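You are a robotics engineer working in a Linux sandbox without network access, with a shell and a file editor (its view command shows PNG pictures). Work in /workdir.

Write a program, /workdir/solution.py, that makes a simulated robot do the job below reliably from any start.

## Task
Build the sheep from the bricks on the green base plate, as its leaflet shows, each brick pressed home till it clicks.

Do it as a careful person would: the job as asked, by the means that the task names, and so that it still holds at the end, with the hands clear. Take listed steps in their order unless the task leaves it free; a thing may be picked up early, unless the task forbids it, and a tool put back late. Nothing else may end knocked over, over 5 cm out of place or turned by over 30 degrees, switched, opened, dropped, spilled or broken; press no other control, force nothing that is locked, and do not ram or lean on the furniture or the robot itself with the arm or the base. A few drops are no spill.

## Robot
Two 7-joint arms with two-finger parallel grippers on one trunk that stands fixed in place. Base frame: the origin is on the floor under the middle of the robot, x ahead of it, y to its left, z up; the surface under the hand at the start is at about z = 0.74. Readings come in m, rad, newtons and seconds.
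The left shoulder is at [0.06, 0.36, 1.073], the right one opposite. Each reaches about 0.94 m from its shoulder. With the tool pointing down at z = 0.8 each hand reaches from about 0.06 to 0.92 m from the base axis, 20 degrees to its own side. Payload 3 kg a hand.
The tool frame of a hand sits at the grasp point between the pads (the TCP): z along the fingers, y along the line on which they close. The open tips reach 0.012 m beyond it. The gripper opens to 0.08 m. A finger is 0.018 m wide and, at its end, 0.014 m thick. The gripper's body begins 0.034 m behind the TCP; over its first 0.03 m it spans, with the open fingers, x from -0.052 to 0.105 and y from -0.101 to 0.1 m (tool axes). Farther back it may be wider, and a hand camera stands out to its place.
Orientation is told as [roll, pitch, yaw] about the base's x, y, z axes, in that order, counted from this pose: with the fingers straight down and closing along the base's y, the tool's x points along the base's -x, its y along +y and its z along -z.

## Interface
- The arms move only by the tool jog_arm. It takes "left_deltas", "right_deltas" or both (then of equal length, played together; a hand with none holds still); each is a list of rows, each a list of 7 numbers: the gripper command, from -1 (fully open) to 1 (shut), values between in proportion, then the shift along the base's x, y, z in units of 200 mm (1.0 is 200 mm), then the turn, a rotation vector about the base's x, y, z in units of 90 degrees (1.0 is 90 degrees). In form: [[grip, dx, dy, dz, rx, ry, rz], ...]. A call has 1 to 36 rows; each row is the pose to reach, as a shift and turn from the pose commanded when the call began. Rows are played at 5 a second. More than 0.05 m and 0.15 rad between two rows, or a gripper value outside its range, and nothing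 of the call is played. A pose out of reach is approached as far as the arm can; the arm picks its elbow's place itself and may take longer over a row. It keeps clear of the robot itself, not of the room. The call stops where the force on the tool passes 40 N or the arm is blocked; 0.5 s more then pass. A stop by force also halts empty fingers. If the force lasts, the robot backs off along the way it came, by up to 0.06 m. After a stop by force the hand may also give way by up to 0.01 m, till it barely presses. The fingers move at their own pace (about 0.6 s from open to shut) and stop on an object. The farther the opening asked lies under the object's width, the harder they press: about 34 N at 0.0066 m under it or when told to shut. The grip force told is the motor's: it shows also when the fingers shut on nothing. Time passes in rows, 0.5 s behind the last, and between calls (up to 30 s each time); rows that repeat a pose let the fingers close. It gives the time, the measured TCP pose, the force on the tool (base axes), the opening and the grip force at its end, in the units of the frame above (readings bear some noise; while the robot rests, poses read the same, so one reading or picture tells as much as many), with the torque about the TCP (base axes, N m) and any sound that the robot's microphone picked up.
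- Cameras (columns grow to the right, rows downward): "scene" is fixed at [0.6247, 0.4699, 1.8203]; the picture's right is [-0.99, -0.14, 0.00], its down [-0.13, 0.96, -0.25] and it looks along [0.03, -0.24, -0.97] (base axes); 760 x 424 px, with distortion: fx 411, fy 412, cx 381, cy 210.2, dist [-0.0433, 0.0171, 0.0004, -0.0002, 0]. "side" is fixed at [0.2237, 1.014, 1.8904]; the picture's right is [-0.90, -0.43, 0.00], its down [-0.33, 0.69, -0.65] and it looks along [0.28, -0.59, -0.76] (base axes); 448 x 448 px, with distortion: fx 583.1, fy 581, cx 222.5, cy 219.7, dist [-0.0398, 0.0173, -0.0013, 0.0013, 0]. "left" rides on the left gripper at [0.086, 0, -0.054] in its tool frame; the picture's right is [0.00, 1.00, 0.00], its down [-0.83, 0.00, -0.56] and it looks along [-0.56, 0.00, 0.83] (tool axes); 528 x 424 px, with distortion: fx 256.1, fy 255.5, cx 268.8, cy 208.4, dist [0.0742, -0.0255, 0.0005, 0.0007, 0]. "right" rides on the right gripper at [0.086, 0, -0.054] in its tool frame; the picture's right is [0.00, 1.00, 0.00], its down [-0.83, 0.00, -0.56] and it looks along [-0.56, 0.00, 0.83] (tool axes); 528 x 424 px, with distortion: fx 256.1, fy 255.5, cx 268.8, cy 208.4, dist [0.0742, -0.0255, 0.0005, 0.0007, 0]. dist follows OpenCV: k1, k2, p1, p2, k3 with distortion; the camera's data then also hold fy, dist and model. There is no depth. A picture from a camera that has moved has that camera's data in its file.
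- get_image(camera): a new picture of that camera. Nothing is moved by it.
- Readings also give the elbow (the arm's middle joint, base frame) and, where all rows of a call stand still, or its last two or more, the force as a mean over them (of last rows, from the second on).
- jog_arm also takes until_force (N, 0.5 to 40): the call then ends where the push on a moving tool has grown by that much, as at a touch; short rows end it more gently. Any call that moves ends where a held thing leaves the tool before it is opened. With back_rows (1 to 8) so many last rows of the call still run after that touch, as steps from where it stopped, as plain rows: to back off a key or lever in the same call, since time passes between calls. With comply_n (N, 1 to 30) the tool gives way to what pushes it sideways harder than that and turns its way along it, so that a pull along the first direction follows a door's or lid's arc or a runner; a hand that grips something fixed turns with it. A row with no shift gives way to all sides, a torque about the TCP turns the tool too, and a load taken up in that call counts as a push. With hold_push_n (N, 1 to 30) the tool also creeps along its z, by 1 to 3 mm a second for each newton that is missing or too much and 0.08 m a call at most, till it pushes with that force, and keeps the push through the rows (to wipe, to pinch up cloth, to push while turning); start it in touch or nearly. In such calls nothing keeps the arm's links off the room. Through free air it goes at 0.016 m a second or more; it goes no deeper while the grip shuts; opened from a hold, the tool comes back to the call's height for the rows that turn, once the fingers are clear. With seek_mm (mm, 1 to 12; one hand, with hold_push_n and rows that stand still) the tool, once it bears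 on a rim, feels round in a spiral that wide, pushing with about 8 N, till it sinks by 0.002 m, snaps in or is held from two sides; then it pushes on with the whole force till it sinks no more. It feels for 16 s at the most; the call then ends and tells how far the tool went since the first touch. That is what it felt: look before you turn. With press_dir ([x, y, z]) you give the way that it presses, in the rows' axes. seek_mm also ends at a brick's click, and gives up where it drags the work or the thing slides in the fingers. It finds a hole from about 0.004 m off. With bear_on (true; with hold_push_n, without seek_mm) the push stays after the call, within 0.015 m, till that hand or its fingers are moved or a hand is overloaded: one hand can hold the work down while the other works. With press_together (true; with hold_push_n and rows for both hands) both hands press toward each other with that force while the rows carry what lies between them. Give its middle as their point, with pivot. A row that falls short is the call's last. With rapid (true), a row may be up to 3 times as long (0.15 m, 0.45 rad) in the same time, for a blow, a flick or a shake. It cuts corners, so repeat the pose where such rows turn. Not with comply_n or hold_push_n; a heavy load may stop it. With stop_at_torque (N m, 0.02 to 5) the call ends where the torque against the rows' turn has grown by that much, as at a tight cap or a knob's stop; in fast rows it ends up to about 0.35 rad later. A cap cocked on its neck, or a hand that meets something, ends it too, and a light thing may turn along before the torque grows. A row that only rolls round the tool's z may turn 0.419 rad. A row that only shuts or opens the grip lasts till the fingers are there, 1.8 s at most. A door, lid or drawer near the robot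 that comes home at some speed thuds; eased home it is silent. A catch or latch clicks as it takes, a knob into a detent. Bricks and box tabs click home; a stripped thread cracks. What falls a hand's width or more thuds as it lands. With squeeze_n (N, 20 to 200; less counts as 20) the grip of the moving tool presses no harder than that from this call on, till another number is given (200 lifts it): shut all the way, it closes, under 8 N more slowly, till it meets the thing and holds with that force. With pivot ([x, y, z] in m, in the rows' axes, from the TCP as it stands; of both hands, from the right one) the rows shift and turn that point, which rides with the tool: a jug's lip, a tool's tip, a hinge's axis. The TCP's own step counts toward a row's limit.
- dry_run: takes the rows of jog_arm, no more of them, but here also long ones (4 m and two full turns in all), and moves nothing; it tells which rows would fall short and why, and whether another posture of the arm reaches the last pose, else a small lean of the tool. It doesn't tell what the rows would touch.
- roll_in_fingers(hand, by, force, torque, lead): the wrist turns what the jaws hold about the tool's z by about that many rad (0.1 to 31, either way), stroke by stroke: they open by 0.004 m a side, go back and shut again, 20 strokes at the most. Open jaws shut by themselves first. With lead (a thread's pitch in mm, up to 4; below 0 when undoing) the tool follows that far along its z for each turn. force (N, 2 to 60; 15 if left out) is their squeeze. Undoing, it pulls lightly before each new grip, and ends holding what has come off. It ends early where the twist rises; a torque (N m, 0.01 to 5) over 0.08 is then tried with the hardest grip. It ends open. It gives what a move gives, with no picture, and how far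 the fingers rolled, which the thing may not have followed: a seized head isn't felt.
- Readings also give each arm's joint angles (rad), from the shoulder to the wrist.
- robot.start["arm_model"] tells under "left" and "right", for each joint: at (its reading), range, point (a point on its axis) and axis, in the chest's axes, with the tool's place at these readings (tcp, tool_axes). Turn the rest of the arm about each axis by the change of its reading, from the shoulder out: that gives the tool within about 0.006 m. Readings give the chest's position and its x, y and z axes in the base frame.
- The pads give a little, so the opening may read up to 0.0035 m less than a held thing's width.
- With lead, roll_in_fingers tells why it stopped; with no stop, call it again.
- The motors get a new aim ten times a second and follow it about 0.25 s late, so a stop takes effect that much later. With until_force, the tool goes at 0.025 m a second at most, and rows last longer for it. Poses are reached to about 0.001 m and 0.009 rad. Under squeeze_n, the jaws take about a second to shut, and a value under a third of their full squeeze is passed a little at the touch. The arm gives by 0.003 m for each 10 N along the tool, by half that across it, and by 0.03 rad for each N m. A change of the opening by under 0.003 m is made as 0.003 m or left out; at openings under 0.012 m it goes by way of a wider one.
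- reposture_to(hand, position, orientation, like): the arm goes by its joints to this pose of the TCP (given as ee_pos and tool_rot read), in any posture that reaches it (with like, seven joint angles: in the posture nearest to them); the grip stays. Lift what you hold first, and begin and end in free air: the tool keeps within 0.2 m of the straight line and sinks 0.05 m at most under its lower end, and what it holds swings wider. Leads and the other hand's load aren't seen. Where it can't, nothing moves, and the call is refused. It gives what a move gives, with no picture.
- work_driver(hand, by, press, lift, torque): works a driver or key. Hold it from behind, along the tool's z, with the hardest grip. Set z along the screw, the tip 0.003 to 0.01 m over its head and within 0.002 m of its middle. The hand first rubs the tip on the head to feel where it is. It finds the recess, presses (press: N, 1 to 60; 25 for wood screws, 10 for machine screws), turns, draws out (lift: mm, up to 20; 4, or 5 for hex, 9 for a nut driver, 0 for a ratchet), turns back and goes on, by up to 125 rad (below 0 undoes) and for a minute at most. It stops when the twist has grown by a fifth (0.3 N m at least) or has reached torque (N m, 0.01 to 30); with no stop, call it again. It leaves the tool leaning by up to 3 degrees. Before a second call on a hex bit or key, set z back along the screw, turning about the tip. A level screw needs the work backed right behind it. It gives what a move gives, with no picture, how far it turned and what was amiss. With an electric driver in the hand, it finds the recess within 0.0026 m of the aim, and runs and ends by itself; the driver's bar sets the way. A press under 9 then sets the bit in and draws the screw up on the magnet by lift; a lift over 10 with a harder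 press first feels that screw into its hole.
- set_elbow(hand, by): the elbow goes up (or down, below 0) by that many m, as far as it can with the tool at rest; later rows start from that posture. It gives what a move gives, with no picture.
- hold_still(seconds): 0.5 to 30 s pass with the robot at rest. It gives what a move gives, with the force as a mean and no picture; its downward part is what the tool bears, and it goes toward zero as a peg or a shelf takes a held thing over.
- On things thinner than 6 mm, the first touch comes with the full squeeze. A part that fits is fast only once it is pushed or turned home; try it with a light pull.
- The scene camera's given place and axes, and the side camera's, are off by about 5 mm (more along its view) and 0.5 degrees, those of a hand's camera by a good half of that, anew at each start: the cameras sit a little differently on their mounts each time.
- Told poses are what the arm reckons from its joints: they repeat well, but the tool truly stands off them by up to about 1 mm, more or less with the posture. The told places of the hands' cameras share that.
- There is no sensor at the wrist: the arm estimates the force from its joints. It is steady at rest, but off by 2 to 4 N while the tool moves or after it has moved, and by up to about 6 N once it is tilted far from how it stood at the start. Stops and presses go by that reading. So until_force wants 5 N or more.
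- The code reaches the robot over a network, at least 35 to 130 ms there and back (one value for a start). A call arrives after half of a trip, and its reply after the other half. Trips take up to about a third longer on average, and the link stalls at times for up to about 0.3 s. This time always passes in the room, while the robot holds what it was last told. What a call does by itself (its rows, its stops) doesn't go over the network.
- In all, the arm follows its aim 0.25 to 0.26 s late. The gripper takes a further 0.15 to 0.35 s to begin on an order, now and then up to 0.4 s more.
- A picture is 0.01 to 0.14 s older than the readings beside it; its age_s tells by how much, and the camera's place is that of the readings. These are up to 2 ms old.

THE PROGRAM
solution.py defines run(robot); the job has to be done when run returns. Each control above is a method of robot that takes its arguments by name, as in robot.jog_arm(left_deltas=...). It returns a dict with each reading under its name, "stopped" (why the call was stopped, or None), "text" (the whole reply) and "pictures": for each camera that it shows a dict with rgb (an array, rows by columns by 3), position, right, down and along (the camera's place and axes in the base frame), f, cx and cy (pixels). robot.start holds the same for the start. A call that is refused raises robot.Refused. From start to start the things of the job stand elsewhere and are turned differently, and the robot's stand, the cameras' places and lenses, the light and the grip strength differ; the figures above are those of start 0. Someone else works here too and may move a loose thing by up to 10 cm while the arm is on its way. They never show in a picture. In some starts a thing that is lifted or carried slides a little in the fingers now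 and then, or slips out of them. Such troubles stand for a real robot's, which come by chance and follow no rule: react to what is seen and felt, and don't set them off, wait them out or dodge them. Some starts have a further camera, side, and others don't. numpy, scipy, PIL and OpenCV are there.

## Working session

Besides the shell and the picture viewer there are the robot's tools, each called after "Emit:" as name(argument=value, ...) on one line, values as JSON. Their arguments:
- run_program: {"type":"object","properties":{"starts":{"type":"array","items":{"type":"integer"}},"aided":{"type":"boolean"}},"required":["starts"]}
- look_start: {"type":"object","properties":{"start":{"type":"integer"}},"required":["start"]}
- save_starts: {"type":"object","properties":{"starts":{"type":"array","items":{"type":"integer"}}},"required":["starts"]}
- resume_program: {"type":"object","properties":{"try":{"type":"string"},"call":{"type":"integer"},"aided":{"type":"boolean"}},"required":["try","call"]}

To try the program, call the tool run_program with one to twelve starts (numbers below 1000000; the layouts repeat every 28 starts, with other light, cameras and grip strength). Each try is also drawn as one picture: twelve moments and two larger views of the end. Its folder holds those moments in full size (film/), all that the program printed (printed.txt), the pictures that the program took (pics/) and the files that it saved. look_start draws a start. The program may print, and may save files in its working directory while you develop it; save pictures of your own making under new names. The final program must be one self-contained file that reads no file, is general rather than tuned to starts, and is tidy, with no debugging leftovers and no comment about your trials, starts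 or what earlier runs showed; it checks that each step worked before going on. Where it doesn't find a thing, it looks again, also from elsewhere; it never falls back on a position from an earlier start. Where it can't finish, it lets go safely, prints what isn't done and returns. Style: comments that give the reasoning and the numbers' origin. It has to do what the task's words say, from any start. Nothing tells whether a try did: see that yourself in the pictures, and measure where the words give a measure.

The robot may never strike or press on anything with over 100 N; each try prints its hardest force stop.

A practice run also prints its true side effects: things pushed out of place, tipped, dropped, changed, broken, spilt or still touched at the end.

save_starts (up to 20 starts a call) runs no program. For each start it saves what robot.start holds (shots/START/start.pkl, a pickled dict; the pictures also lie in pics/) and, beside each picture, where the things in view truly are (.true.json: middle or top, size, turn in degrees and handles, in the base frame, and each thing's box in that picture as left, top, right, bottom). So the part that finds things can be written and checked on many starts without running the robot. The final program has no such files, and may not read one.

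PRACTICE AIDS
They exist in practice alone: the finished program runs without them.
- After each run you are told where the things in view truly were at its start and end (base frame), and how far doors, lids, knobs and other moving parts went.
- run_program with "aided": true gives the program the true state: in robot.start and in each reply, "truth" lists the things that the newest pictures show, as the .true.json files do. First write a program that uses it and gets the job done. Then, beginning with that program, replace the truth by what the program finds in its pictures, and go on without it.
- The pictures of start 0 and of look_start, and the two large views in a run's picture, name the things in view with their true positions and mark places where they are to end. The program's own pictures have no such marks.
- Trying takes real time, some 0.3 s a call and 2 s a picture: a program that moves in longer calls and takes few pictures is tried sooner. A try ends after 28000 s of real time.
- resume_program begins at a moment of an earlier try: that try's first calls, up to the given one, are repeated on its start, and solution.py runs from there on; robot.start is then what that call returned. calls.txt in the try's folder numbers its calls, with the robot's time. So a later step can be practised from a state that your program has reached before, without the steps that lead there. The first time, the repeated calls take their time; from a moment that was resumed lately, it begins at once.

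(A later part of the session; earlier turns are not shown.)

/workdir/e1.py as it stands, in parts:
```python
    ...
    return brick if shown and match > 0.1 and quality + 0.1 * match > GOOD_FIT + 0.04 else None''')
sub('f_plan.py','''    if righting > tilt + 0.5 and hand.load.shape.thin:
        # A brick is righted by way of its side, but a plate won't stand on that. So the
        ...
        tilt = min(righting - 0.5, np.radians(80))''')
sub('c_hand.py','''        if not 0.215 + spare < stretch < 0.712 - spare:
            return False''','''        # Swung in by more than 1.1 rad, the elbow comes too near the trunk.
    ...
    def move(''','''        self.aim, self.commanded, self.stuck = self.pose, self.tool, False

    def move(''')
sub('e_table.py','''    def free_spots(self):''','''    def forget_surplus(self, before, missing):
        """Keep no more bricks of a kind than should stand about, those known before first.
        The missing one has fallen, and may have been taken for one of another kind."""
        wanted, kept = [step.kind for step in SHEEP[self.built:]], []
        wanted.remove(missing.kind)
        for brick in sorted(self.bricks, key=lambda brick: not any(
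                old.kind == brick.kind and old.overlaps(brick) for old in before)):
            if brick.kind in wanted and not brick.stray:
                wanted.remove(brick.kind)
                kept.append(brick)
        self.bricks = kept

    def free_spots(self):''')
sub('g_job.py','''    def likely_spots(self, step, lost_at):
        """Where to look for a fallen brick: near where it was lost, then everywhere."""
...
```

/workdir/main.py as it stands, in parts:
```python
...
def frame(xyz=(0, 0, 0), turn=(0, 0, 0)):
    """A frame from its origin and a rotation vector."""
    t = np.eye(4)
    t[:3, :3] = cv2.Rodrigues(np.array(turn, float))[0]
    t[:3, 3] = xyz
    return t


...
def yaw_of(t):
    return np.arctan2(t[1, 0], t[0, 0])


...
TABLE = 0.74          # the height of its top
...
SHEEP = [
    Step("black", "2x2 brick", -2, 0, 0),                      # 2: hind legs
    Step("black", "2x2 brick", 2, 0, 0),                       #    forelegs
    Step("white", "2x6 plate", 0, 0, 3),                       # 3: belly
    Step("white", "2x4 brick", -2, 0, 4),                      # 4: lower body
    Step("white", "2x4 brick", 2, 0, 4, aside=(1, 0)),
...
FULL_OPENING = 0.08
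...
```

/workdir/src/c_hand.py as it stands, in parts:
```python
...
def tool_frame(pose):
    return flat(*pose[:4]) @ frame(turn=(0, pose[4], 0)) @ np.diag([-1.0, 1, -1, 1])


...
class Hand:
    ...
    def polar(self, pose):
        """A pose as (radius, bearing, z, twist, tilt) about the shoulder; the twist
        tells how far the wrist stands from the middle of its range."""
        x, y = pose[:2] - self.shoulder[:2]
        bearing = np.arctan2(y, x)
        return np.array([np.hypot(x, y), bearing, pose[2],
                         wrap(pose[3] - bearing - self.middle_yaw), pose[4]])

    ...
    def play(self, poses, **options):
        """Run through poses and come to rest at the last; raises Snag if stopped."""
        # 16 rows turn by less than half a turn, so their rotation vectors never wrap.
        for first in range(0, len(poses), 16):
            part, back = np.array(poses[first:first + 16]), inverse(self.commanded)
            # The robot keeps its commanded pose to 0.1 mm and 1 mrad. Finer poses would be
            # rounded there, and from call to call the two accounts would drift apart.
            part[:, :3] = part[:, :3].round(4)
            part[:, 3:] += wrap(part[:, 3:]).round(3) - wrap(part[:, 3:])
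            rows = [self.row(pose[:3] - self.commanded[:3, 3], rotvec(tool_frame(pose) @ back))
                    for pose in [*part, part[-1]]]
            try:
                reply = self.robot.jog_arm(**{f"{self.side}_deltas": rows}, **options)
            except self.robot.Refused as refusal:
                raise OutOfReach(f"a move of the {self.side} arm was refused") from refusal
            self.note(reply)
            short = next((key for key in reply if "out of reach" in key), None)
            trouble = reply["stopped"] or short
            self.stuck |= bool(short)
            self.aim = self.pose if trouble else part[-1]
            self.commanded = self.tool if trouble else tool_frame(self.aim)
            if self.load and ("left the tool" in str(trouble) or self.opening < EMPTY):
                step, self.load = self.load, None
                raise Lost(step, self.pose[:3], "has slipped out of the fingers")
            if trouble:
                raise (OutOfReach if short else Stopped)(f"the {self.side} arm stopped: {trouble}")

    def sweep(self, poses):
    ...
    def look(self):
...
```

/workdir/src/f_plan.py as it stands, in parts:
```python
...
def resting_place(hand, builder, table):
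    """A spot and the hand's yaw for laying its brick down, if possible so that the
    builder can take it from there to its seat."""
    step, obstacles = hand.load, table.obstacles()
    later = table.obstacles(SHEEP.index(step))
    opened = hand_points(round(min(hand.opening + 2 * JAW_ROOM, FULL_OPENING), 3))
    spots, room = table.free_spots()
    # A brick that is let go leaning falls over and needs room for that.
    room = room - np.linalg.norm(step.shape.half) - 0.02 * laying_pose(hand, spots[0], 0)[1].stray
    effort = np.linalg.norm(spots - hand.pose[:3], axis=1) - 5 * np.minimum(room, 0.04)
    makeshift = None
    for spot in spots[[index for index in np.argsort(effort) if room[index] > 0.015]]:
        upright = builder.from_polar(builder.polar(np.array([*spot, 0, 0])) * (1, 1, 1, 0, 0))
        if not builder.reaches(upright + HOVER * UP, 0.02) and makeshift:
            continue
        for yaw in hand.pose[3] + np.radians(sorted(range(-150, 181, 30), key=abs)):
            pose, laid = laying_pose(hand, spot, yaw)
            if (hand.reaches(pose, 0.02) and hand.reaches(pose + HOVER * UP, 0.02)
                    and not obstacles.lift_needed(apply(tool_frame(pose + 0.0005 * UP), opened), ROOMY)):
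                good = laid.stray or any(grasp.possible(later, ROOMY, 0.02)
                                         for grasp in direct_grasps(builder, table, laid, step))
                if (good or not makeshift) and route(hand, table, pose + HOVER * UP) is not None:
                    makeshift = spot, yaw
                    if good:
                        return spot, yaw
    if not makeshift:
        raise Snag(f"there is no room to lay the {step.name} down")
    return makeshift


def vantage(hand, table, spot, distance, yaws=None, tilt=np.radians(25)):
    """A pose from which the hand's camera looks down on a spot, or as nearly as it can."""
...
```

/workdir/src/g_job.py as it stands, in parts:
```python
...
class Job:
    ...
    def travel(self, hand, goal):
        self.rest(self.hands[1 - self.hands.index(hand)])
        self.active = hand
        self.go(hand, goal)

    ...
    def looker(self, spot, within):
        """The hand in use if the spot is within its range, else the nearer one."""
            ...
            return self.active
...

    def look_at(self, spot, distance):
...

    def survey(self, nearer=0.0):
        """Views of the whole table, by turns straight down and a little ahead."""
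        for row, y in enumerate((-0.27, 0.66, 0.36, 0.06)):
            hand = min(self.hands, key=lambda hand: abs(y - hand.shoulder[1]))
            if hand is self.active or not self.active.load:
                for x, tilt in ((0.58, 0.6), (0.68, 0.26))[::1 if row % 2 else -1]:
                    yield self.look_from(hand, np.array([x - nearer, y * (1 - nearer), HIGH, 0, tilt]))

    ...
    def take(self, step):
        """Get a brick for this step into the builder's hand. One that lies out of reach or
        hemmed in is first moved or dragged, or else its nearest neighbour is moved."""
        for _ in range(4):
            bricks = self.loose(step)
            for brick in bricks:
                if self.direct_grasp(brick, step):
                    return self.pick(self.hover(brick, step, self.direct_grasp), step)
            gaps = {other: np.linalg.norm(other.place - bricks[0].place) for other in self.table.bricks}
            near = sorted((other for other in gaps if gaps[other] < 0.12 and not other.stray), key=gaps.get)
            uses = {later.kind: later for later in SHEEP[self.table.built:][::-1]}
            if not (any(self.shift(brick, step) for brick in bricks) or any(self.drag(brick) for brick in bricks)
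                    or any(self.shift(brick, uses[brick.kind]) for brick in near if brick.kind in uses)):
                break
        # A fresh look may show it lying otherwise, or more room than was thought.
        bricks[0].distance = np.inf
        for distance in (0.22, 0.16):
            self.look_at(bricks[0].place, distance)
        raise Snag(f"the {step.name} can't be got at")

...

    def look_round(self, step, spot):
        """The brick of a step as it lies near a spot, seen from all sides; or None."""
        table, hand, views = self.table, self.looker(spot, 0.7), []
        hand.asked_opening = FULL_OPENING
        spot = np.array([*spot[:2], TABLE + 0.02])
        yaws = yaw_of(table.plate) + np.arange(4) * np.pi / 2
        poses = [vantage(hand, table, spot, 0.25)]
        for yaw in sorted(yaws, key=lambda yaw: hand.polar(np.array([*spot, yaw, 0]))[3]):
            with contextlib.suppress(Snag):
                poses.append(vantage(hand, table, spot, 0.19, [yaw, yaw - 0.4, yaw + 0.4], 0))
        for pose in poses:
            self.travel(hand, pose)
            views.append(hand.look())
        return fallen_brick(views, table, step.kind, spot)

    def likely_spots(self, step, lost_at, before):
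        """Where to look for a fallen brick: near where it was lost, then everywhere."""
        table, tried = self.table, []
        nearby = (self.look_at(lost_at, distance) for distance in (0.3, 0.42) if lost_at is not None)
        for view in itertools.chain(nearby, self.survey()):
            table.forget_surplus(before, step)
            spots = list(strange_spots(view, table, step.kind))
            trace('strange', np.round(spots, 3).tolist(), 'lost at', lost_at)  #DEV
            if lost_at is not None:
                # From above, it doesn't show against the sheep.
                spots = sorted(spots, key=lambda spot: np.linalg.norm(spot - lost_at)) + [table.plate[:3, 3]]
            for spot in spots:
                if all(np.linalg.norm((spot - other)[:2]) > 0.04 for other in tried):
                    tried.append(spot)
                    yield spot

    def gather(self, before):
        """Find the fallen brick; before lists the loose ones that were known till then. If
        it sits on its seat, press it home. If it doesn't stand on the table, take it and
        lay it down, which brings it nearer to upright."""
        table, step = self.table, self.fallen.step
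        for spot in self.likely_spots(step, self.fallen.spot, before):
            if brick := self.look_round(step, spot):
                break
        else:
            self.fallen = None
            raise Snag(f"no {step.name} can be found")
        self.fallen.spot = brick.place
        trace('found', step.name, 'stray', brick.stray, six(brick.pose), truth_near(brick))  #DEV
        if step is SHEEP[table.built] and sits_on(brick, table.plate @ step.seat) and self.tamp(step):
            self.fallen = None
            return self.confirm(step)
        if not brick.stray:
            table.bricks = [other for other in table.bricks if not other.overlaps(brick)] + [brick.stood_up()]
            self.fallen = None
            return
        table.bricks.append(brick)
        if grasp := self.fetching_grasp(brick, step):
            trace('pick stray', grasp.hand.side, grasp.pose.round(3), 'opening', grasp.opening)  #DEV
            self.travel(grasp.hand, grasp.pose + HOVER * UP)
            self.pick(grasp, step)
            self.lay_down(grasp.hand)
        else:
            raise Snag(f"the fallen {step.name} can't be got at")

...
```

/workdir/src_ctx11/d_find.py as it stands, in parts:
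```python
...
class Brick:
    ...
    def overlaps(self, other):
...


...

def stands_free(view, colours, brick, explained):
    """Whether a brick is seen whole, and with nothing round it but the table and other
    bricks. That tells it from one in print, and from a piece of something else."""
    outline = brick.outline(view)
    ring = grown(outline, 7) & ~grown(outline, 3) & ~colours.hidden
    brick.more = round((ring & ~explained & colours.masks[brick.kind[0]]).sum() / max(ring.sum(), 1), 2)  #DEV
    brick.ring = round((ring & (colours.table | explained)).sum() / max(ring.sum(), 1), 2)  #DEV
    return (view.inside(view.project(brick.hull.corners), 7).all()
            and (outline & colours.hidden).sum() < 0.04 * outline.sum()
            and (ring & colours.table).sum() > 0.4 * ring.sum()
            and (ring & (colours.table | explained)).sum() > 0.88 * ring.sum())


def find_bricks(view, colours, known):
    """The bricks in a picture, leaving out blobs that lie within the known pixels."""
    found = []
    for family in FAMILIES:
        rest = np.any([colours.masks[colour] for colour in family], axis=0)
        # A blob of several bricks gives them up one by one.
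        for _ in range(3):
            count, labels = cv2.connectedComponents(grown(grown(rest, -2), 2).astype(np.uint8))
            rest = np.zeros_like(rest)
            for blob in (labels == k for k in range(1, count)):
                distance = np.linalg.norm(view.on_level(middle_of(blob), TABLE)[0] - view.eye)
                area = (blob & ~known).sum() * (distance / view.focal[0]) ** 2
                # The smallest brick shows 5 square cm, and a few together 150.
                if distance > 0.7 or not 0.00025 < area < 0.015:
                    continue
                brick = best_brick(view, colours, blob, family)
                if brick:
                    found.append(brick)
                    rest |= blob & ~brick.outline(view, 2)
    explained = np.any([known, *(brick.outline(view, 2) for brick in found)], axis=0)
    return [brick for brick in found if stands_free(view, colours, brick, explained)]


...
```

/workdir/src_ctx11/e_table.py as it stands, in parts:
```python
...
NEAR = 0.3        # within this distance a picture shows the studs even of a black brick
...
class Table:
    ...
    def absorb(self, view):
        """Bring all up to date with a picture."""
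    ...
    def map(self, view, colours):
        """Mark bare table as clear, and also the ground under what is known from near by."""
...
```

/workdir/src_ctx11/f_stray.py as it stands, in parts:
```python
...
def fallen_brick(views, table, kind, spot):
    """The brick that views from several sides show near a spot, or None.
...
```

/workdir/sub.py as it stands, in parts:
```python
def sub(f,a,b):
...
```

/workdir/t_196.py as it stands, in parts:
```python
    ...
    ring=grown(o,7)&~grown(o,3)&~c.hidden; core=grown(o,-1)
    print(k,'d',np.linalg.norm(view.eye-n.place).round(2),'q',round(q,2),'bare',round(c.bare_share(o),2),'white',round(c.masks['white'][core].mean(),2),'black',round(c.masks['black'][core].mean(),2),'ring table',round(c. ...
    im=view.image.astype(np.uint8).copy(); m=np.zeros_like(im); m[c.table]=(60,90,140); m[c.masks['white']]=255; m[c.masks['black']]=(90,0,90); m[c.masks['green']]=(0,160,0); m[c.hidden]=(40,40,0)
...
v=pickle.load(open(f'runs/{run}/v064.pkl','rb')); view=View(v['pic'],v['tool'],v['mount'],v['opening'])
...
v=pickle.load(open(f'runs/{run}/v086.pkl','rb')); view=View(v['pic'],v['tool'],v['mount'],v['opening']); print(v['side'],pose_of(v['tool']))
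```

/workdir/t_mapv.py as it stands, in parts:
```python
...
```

```bash
cd /workdir
python - <<'E'
from sub import sub
sub('c_hand.py','''            self.stuck |= bool(short)
            self.aim = self.pose if trouble else part[-1]
            self.commanded = self.tool if trouble else tool_frame(self.aim)
''','''            self.stuck |= bool(short)
            crossed = np.linalg.norm((part[-1] - self.aim)[:2]) > 0.0015
            self.aim = self.pose if trouble else part[-1]
            # A stop leaves the two accounts up to 1 mm apart, so ours is drawn toward where
            # free moves end. That is done slowly, since each ends only within 0.5 mm.
            off = (self.pose - self.aim)[:3]
            drawn = frame((0.2 * off).round(4) * (crossed and np.abs(off).max() < 0.0016))
            self.commanded = self.tool if trouble else drawn @ tool_frame(self.aim)
''')
sub('d_find.py','''def stands_free(view, colours, brick, explained):
    """Whether a brick is seen whole, and with nothing round it but the table and other
    bricks. That tells it from one in print, and from a piece of something else."""
''','''def stands_free(view, colours, brick, explained, earlier):
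    """Whether a brick is seen whole, and with nothing round it but the table and other
    bricks. That tells it from one in print, and from a piece of something else."""
    # From near by, deep shade at one wall looks black; it may, if the brick was seen here earlier.
    least = 0.65 if any(old.kind == brick.kind and old.overlaps(brick) for old in earlier) else 0.88
''')
sub('d_find.py','''.sum() > 0.88 * ring.sum())''','''.sum() > least * ring.sum())''')
sub('d_find.py','''def find_bricks(view, colours, known):''','''def find_bricks(view, colours, known, earlier):''')
sub('d_find.py','''stands_free(view, colours, brick, explained)]''','''stands_free(view, colours, brick, explained, earlier)]''')
sub('e_table.py','''find_bricks(view, colours, known):''','''find_bricks(view, colours, known, self.bricks):''')
sub('f_plan.py','''    makeshift = None
''','''    for brick in table.bricks:
        # One that is moved out of another's way must not be put back beside it.
        if brick.kind == SHEEP[table.built].kind != step.kind:
            effort += 0.2 * (np.linalg.norm(spots - brick.place, axis=1) < 0.14)
    makeshift = None
''')
old=open('src/g_job.py').read()
a=old.index('    def look_round(self, step, spot):'); b=old.index('    def likely_spots')
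sub('g_job.py',old[a:b],'')
sub('g_job.py','''    def survey(self, nearer=0.0):
''','''    def look_round(self, spot):
        """Views of a spot from above, and from each side that the hand gets to."""
        table, hand = self.table, self.looker(spot, 0.7)
        hand.asked_opening = FULL_OPENING
        spot = np.array([*spot[:2], TABLE + 0.02])
        yaws = yaw_of(table.plate) + np.arange(4) * np.pi / 2
        poses = [vantage(hand, table, spot, 0.25)]
        for yaw in sorted(yaws, key=lambda yaw: hand.polar(np.array([*spot, yaw, 0]))[3]):
            with contextlib.suppress(Snag):
                poses.append(vantage(hand, table, spot, 0.19, [yaw, yaw - 0.4, yaw + 0.4], 0))
        for pose in poses:
            self.travel(hand, pose)
            yield hand.look()

    def survey(self, nearer=0.0):
''')
sub('g_job.py','''            if brick := self.look_round(step, spot):
''','''            if brick := fallen_brick(list(self.look_round(spot)), table, step.kind, spot):
''')
sub('g_job.py','''            near = sorted((other for other in gaps if gaps[other] < 0.12 and not other.stray), key=gaps.get)
''','''            near = sorted((other for other in gaps if gaps[other] < 0.12 and not other.stray
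                           and bricks[0].distance < NEAR), key=gaps.get)
''')
sub('g_job.py','''        # A fresh look may show it lying otherwise, or more room than was thought.
        bricks[0].distance = np.inf
        for distance in (0.22, 0.16):
            self.look_at(bricks[0].place, distance)
''','''        # Fresh looks may show it lying otherwise, or more room than was thought.
        bricks[0].distance = np.inf
        for view in self.look_round(bricks[0].place):
            self.table.absorb(view)
''')
E
grep -n "spot" src/f_stray.py | sed -n 1,12p; ./build.sh; sed -i 's/find_bricks(view,c,np.zeros_like(o))/find_bricks(view,c,np.zeros_like(o),t.bricks)/' t_196.py; python t_196.py 11 64 82 83 | cut -c1-250; python t_plan.py | cut -c1-200
```

```text
27:def strange_spots(view, table, kind):
32:        spot = view.on_level(middle_of(blob), TABLE + 0.02)[0]
33:        area = blob.sum() * (np.linalg.norm(spot - view.eye) / view.focal[0]) ** 2
35:                and grown(table.top, 8)[cells_of(spot)]):
36:            yield spot
73:def fallen_brick(views, table, kind, spot):
74:    """The brick that views from several sides show near a spot, or None.
84:    places = np.stack(np.meshgrid(spot[0] + grid, spot[1] + grid, TABLE + np.arange(0.005, 0.16, 0.005)), axis=-1)
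11 d 0.21 q 0.69 bare 0.0 white 1.0 black 0.0 ring table 0.86 [(('white', '2x4 brick'), array([0.83, 0.52])), (('black', '1x4 plate'), array([0.71, 0.49]))]
64 d 0.21 q 0.7 bare 0.0 white 1.0 black 0.0 ring table 0.86 [(('white', '2x4 brick'), array([0.83, 0.52])), (('black', '1x4 plate'), array([0.72, 0.49]))]
82 d 0.21 q 0.71 bare 0.0 white 1.0 black 0.0 ring table 0.86 [(('white', '2x4 brick'), array([0.83, 0.52])), (('black', '1x4 plate'), array([0.72, 0.5 ]))]
83 d 0.15 q 0.73 bare 0.0 white 0.99 black 0.01 ring table 0.87 [(('white', '2x4 brick'), array([0.83, 0.52])), (('black', '1x4 plate'), array([0.72, 0.5 ]))]
direct None fetch [ 0.8276  0.518   0.7585 -0.328   0.    ] drag (<main.Hand object at 0x7f67cbb86ba0>, array([ 0.834 ,  0.5159,  0.7779, -0.0108, -0.4363]), array([-0.0588, -0.0118, -0.    ,  0.    ,  0.    ]))
left [ 0.7197  0.4999  0.8027  0.766  -0.002 ]
0 H-139 r0/0(2x6 plate) Y-19 top 0.16 1.3s
1 H120 l35/0(ite slope) l52/0(und brickX) Y-18 top 0.16 2.6s
2 H95 r0/0(2x6 plate) Y-19 top 0.16 1.4s
3 H-85 room:l0/0(ack slope) r35/-0(2x2 brick) Y-17 top 0.16 1.6s
4 H-119 l15/0(ack slope) r0/0(und brick) Y-18 top 0.16 2.4s
5 H-103 l25/0(1x2 brickX) Y-17 top 0.16 1.4s
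6 H-153 room:l0/0(2x3 brickX) l15/0(1x2 brick) Y-19 top 0.16 1.5s
7 H-93 r0/-0(2x6 plate) r0/0(2x4 brick) r0/-0(ack slope) l45/-8(1x2 brick) Y-17 top 0.16 2.4s
8 H171 room:l15/0(1x2 brickX) Y-18 top 0.16 1.4s
9 H-111 room:l15/0(2x3 brickX) r0/0(2x2 plateX) Y-18 top 0.16 1.5s
10 H-119 Y-18 top 0.16 1.2s
11 H90 r45/-0(2x3 brick) Y-19 top 0.16 2.1s
12 H130 Y-19 top 0.16 1.2s
13 H178 room:l0/0(1x2 brick) Y-19 top 0.16 1.2s
14 H104 room:l0/0(2x2 plate) l25/0(ite slopeX) l25/0(2x3 brickX) Y-19 top 0.16 2.6s
15 H-90 room:l0/-0(2x4 brickX) Y-18 top 0.16 1.5s
16 H-112 l0/0(2x2 brickX) r0/0(2x2 brick) l15/0(2x4 brickX) r0/0(2x4 brickX) r0/0(2x3 brickX) r15/-0(und brick) Y-18 top 0.16 2.9s
17 H177 r15/0(2x2 brickX) l0/-0(2x6 plate) Y-18 top 0.16 1.3s
18 H-81 room:l0/0(ack slope) Y-18 top 0.16 1.3s
19 H177 room:l0/-0(ite slope) l15/0(2x2 brick) r15/-0(2x2 plate) l45/-8(ack slope) Y-19 top 0.16 2.4s
20 H168 l15/0(1x4 plateX) r0/0(ack slope) Y-19 top 0.16 1.4s
21 H-94 room:l0/0(1x2 brick) l15/8(2x2 plate) Y-18 top 0.16 1.6s
22 H-78 room:r0/0(2x2 brickX) l15/0(2x3 brick) l0/-0(ack slope) Y-18 top 0.16 1.8s
23 H-99 room:l0/0(ack slope) r0/0(2x2 brickX) Y-19 top 0.16 1.7s
24 H98 l15/0(2x3 brickX) Y-19 top 0.16 1.4s
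25 H-82 l35/-16(ite slope) l45/0(2x4 brick) l15/0(2x2 plate) Y-18 top 0.16 1.9s
26 H-99 Y-18 top 0.16 1.0s
27 H-90 l25/0(2x4 brick) Y-18 top 0.16 1.2s
```

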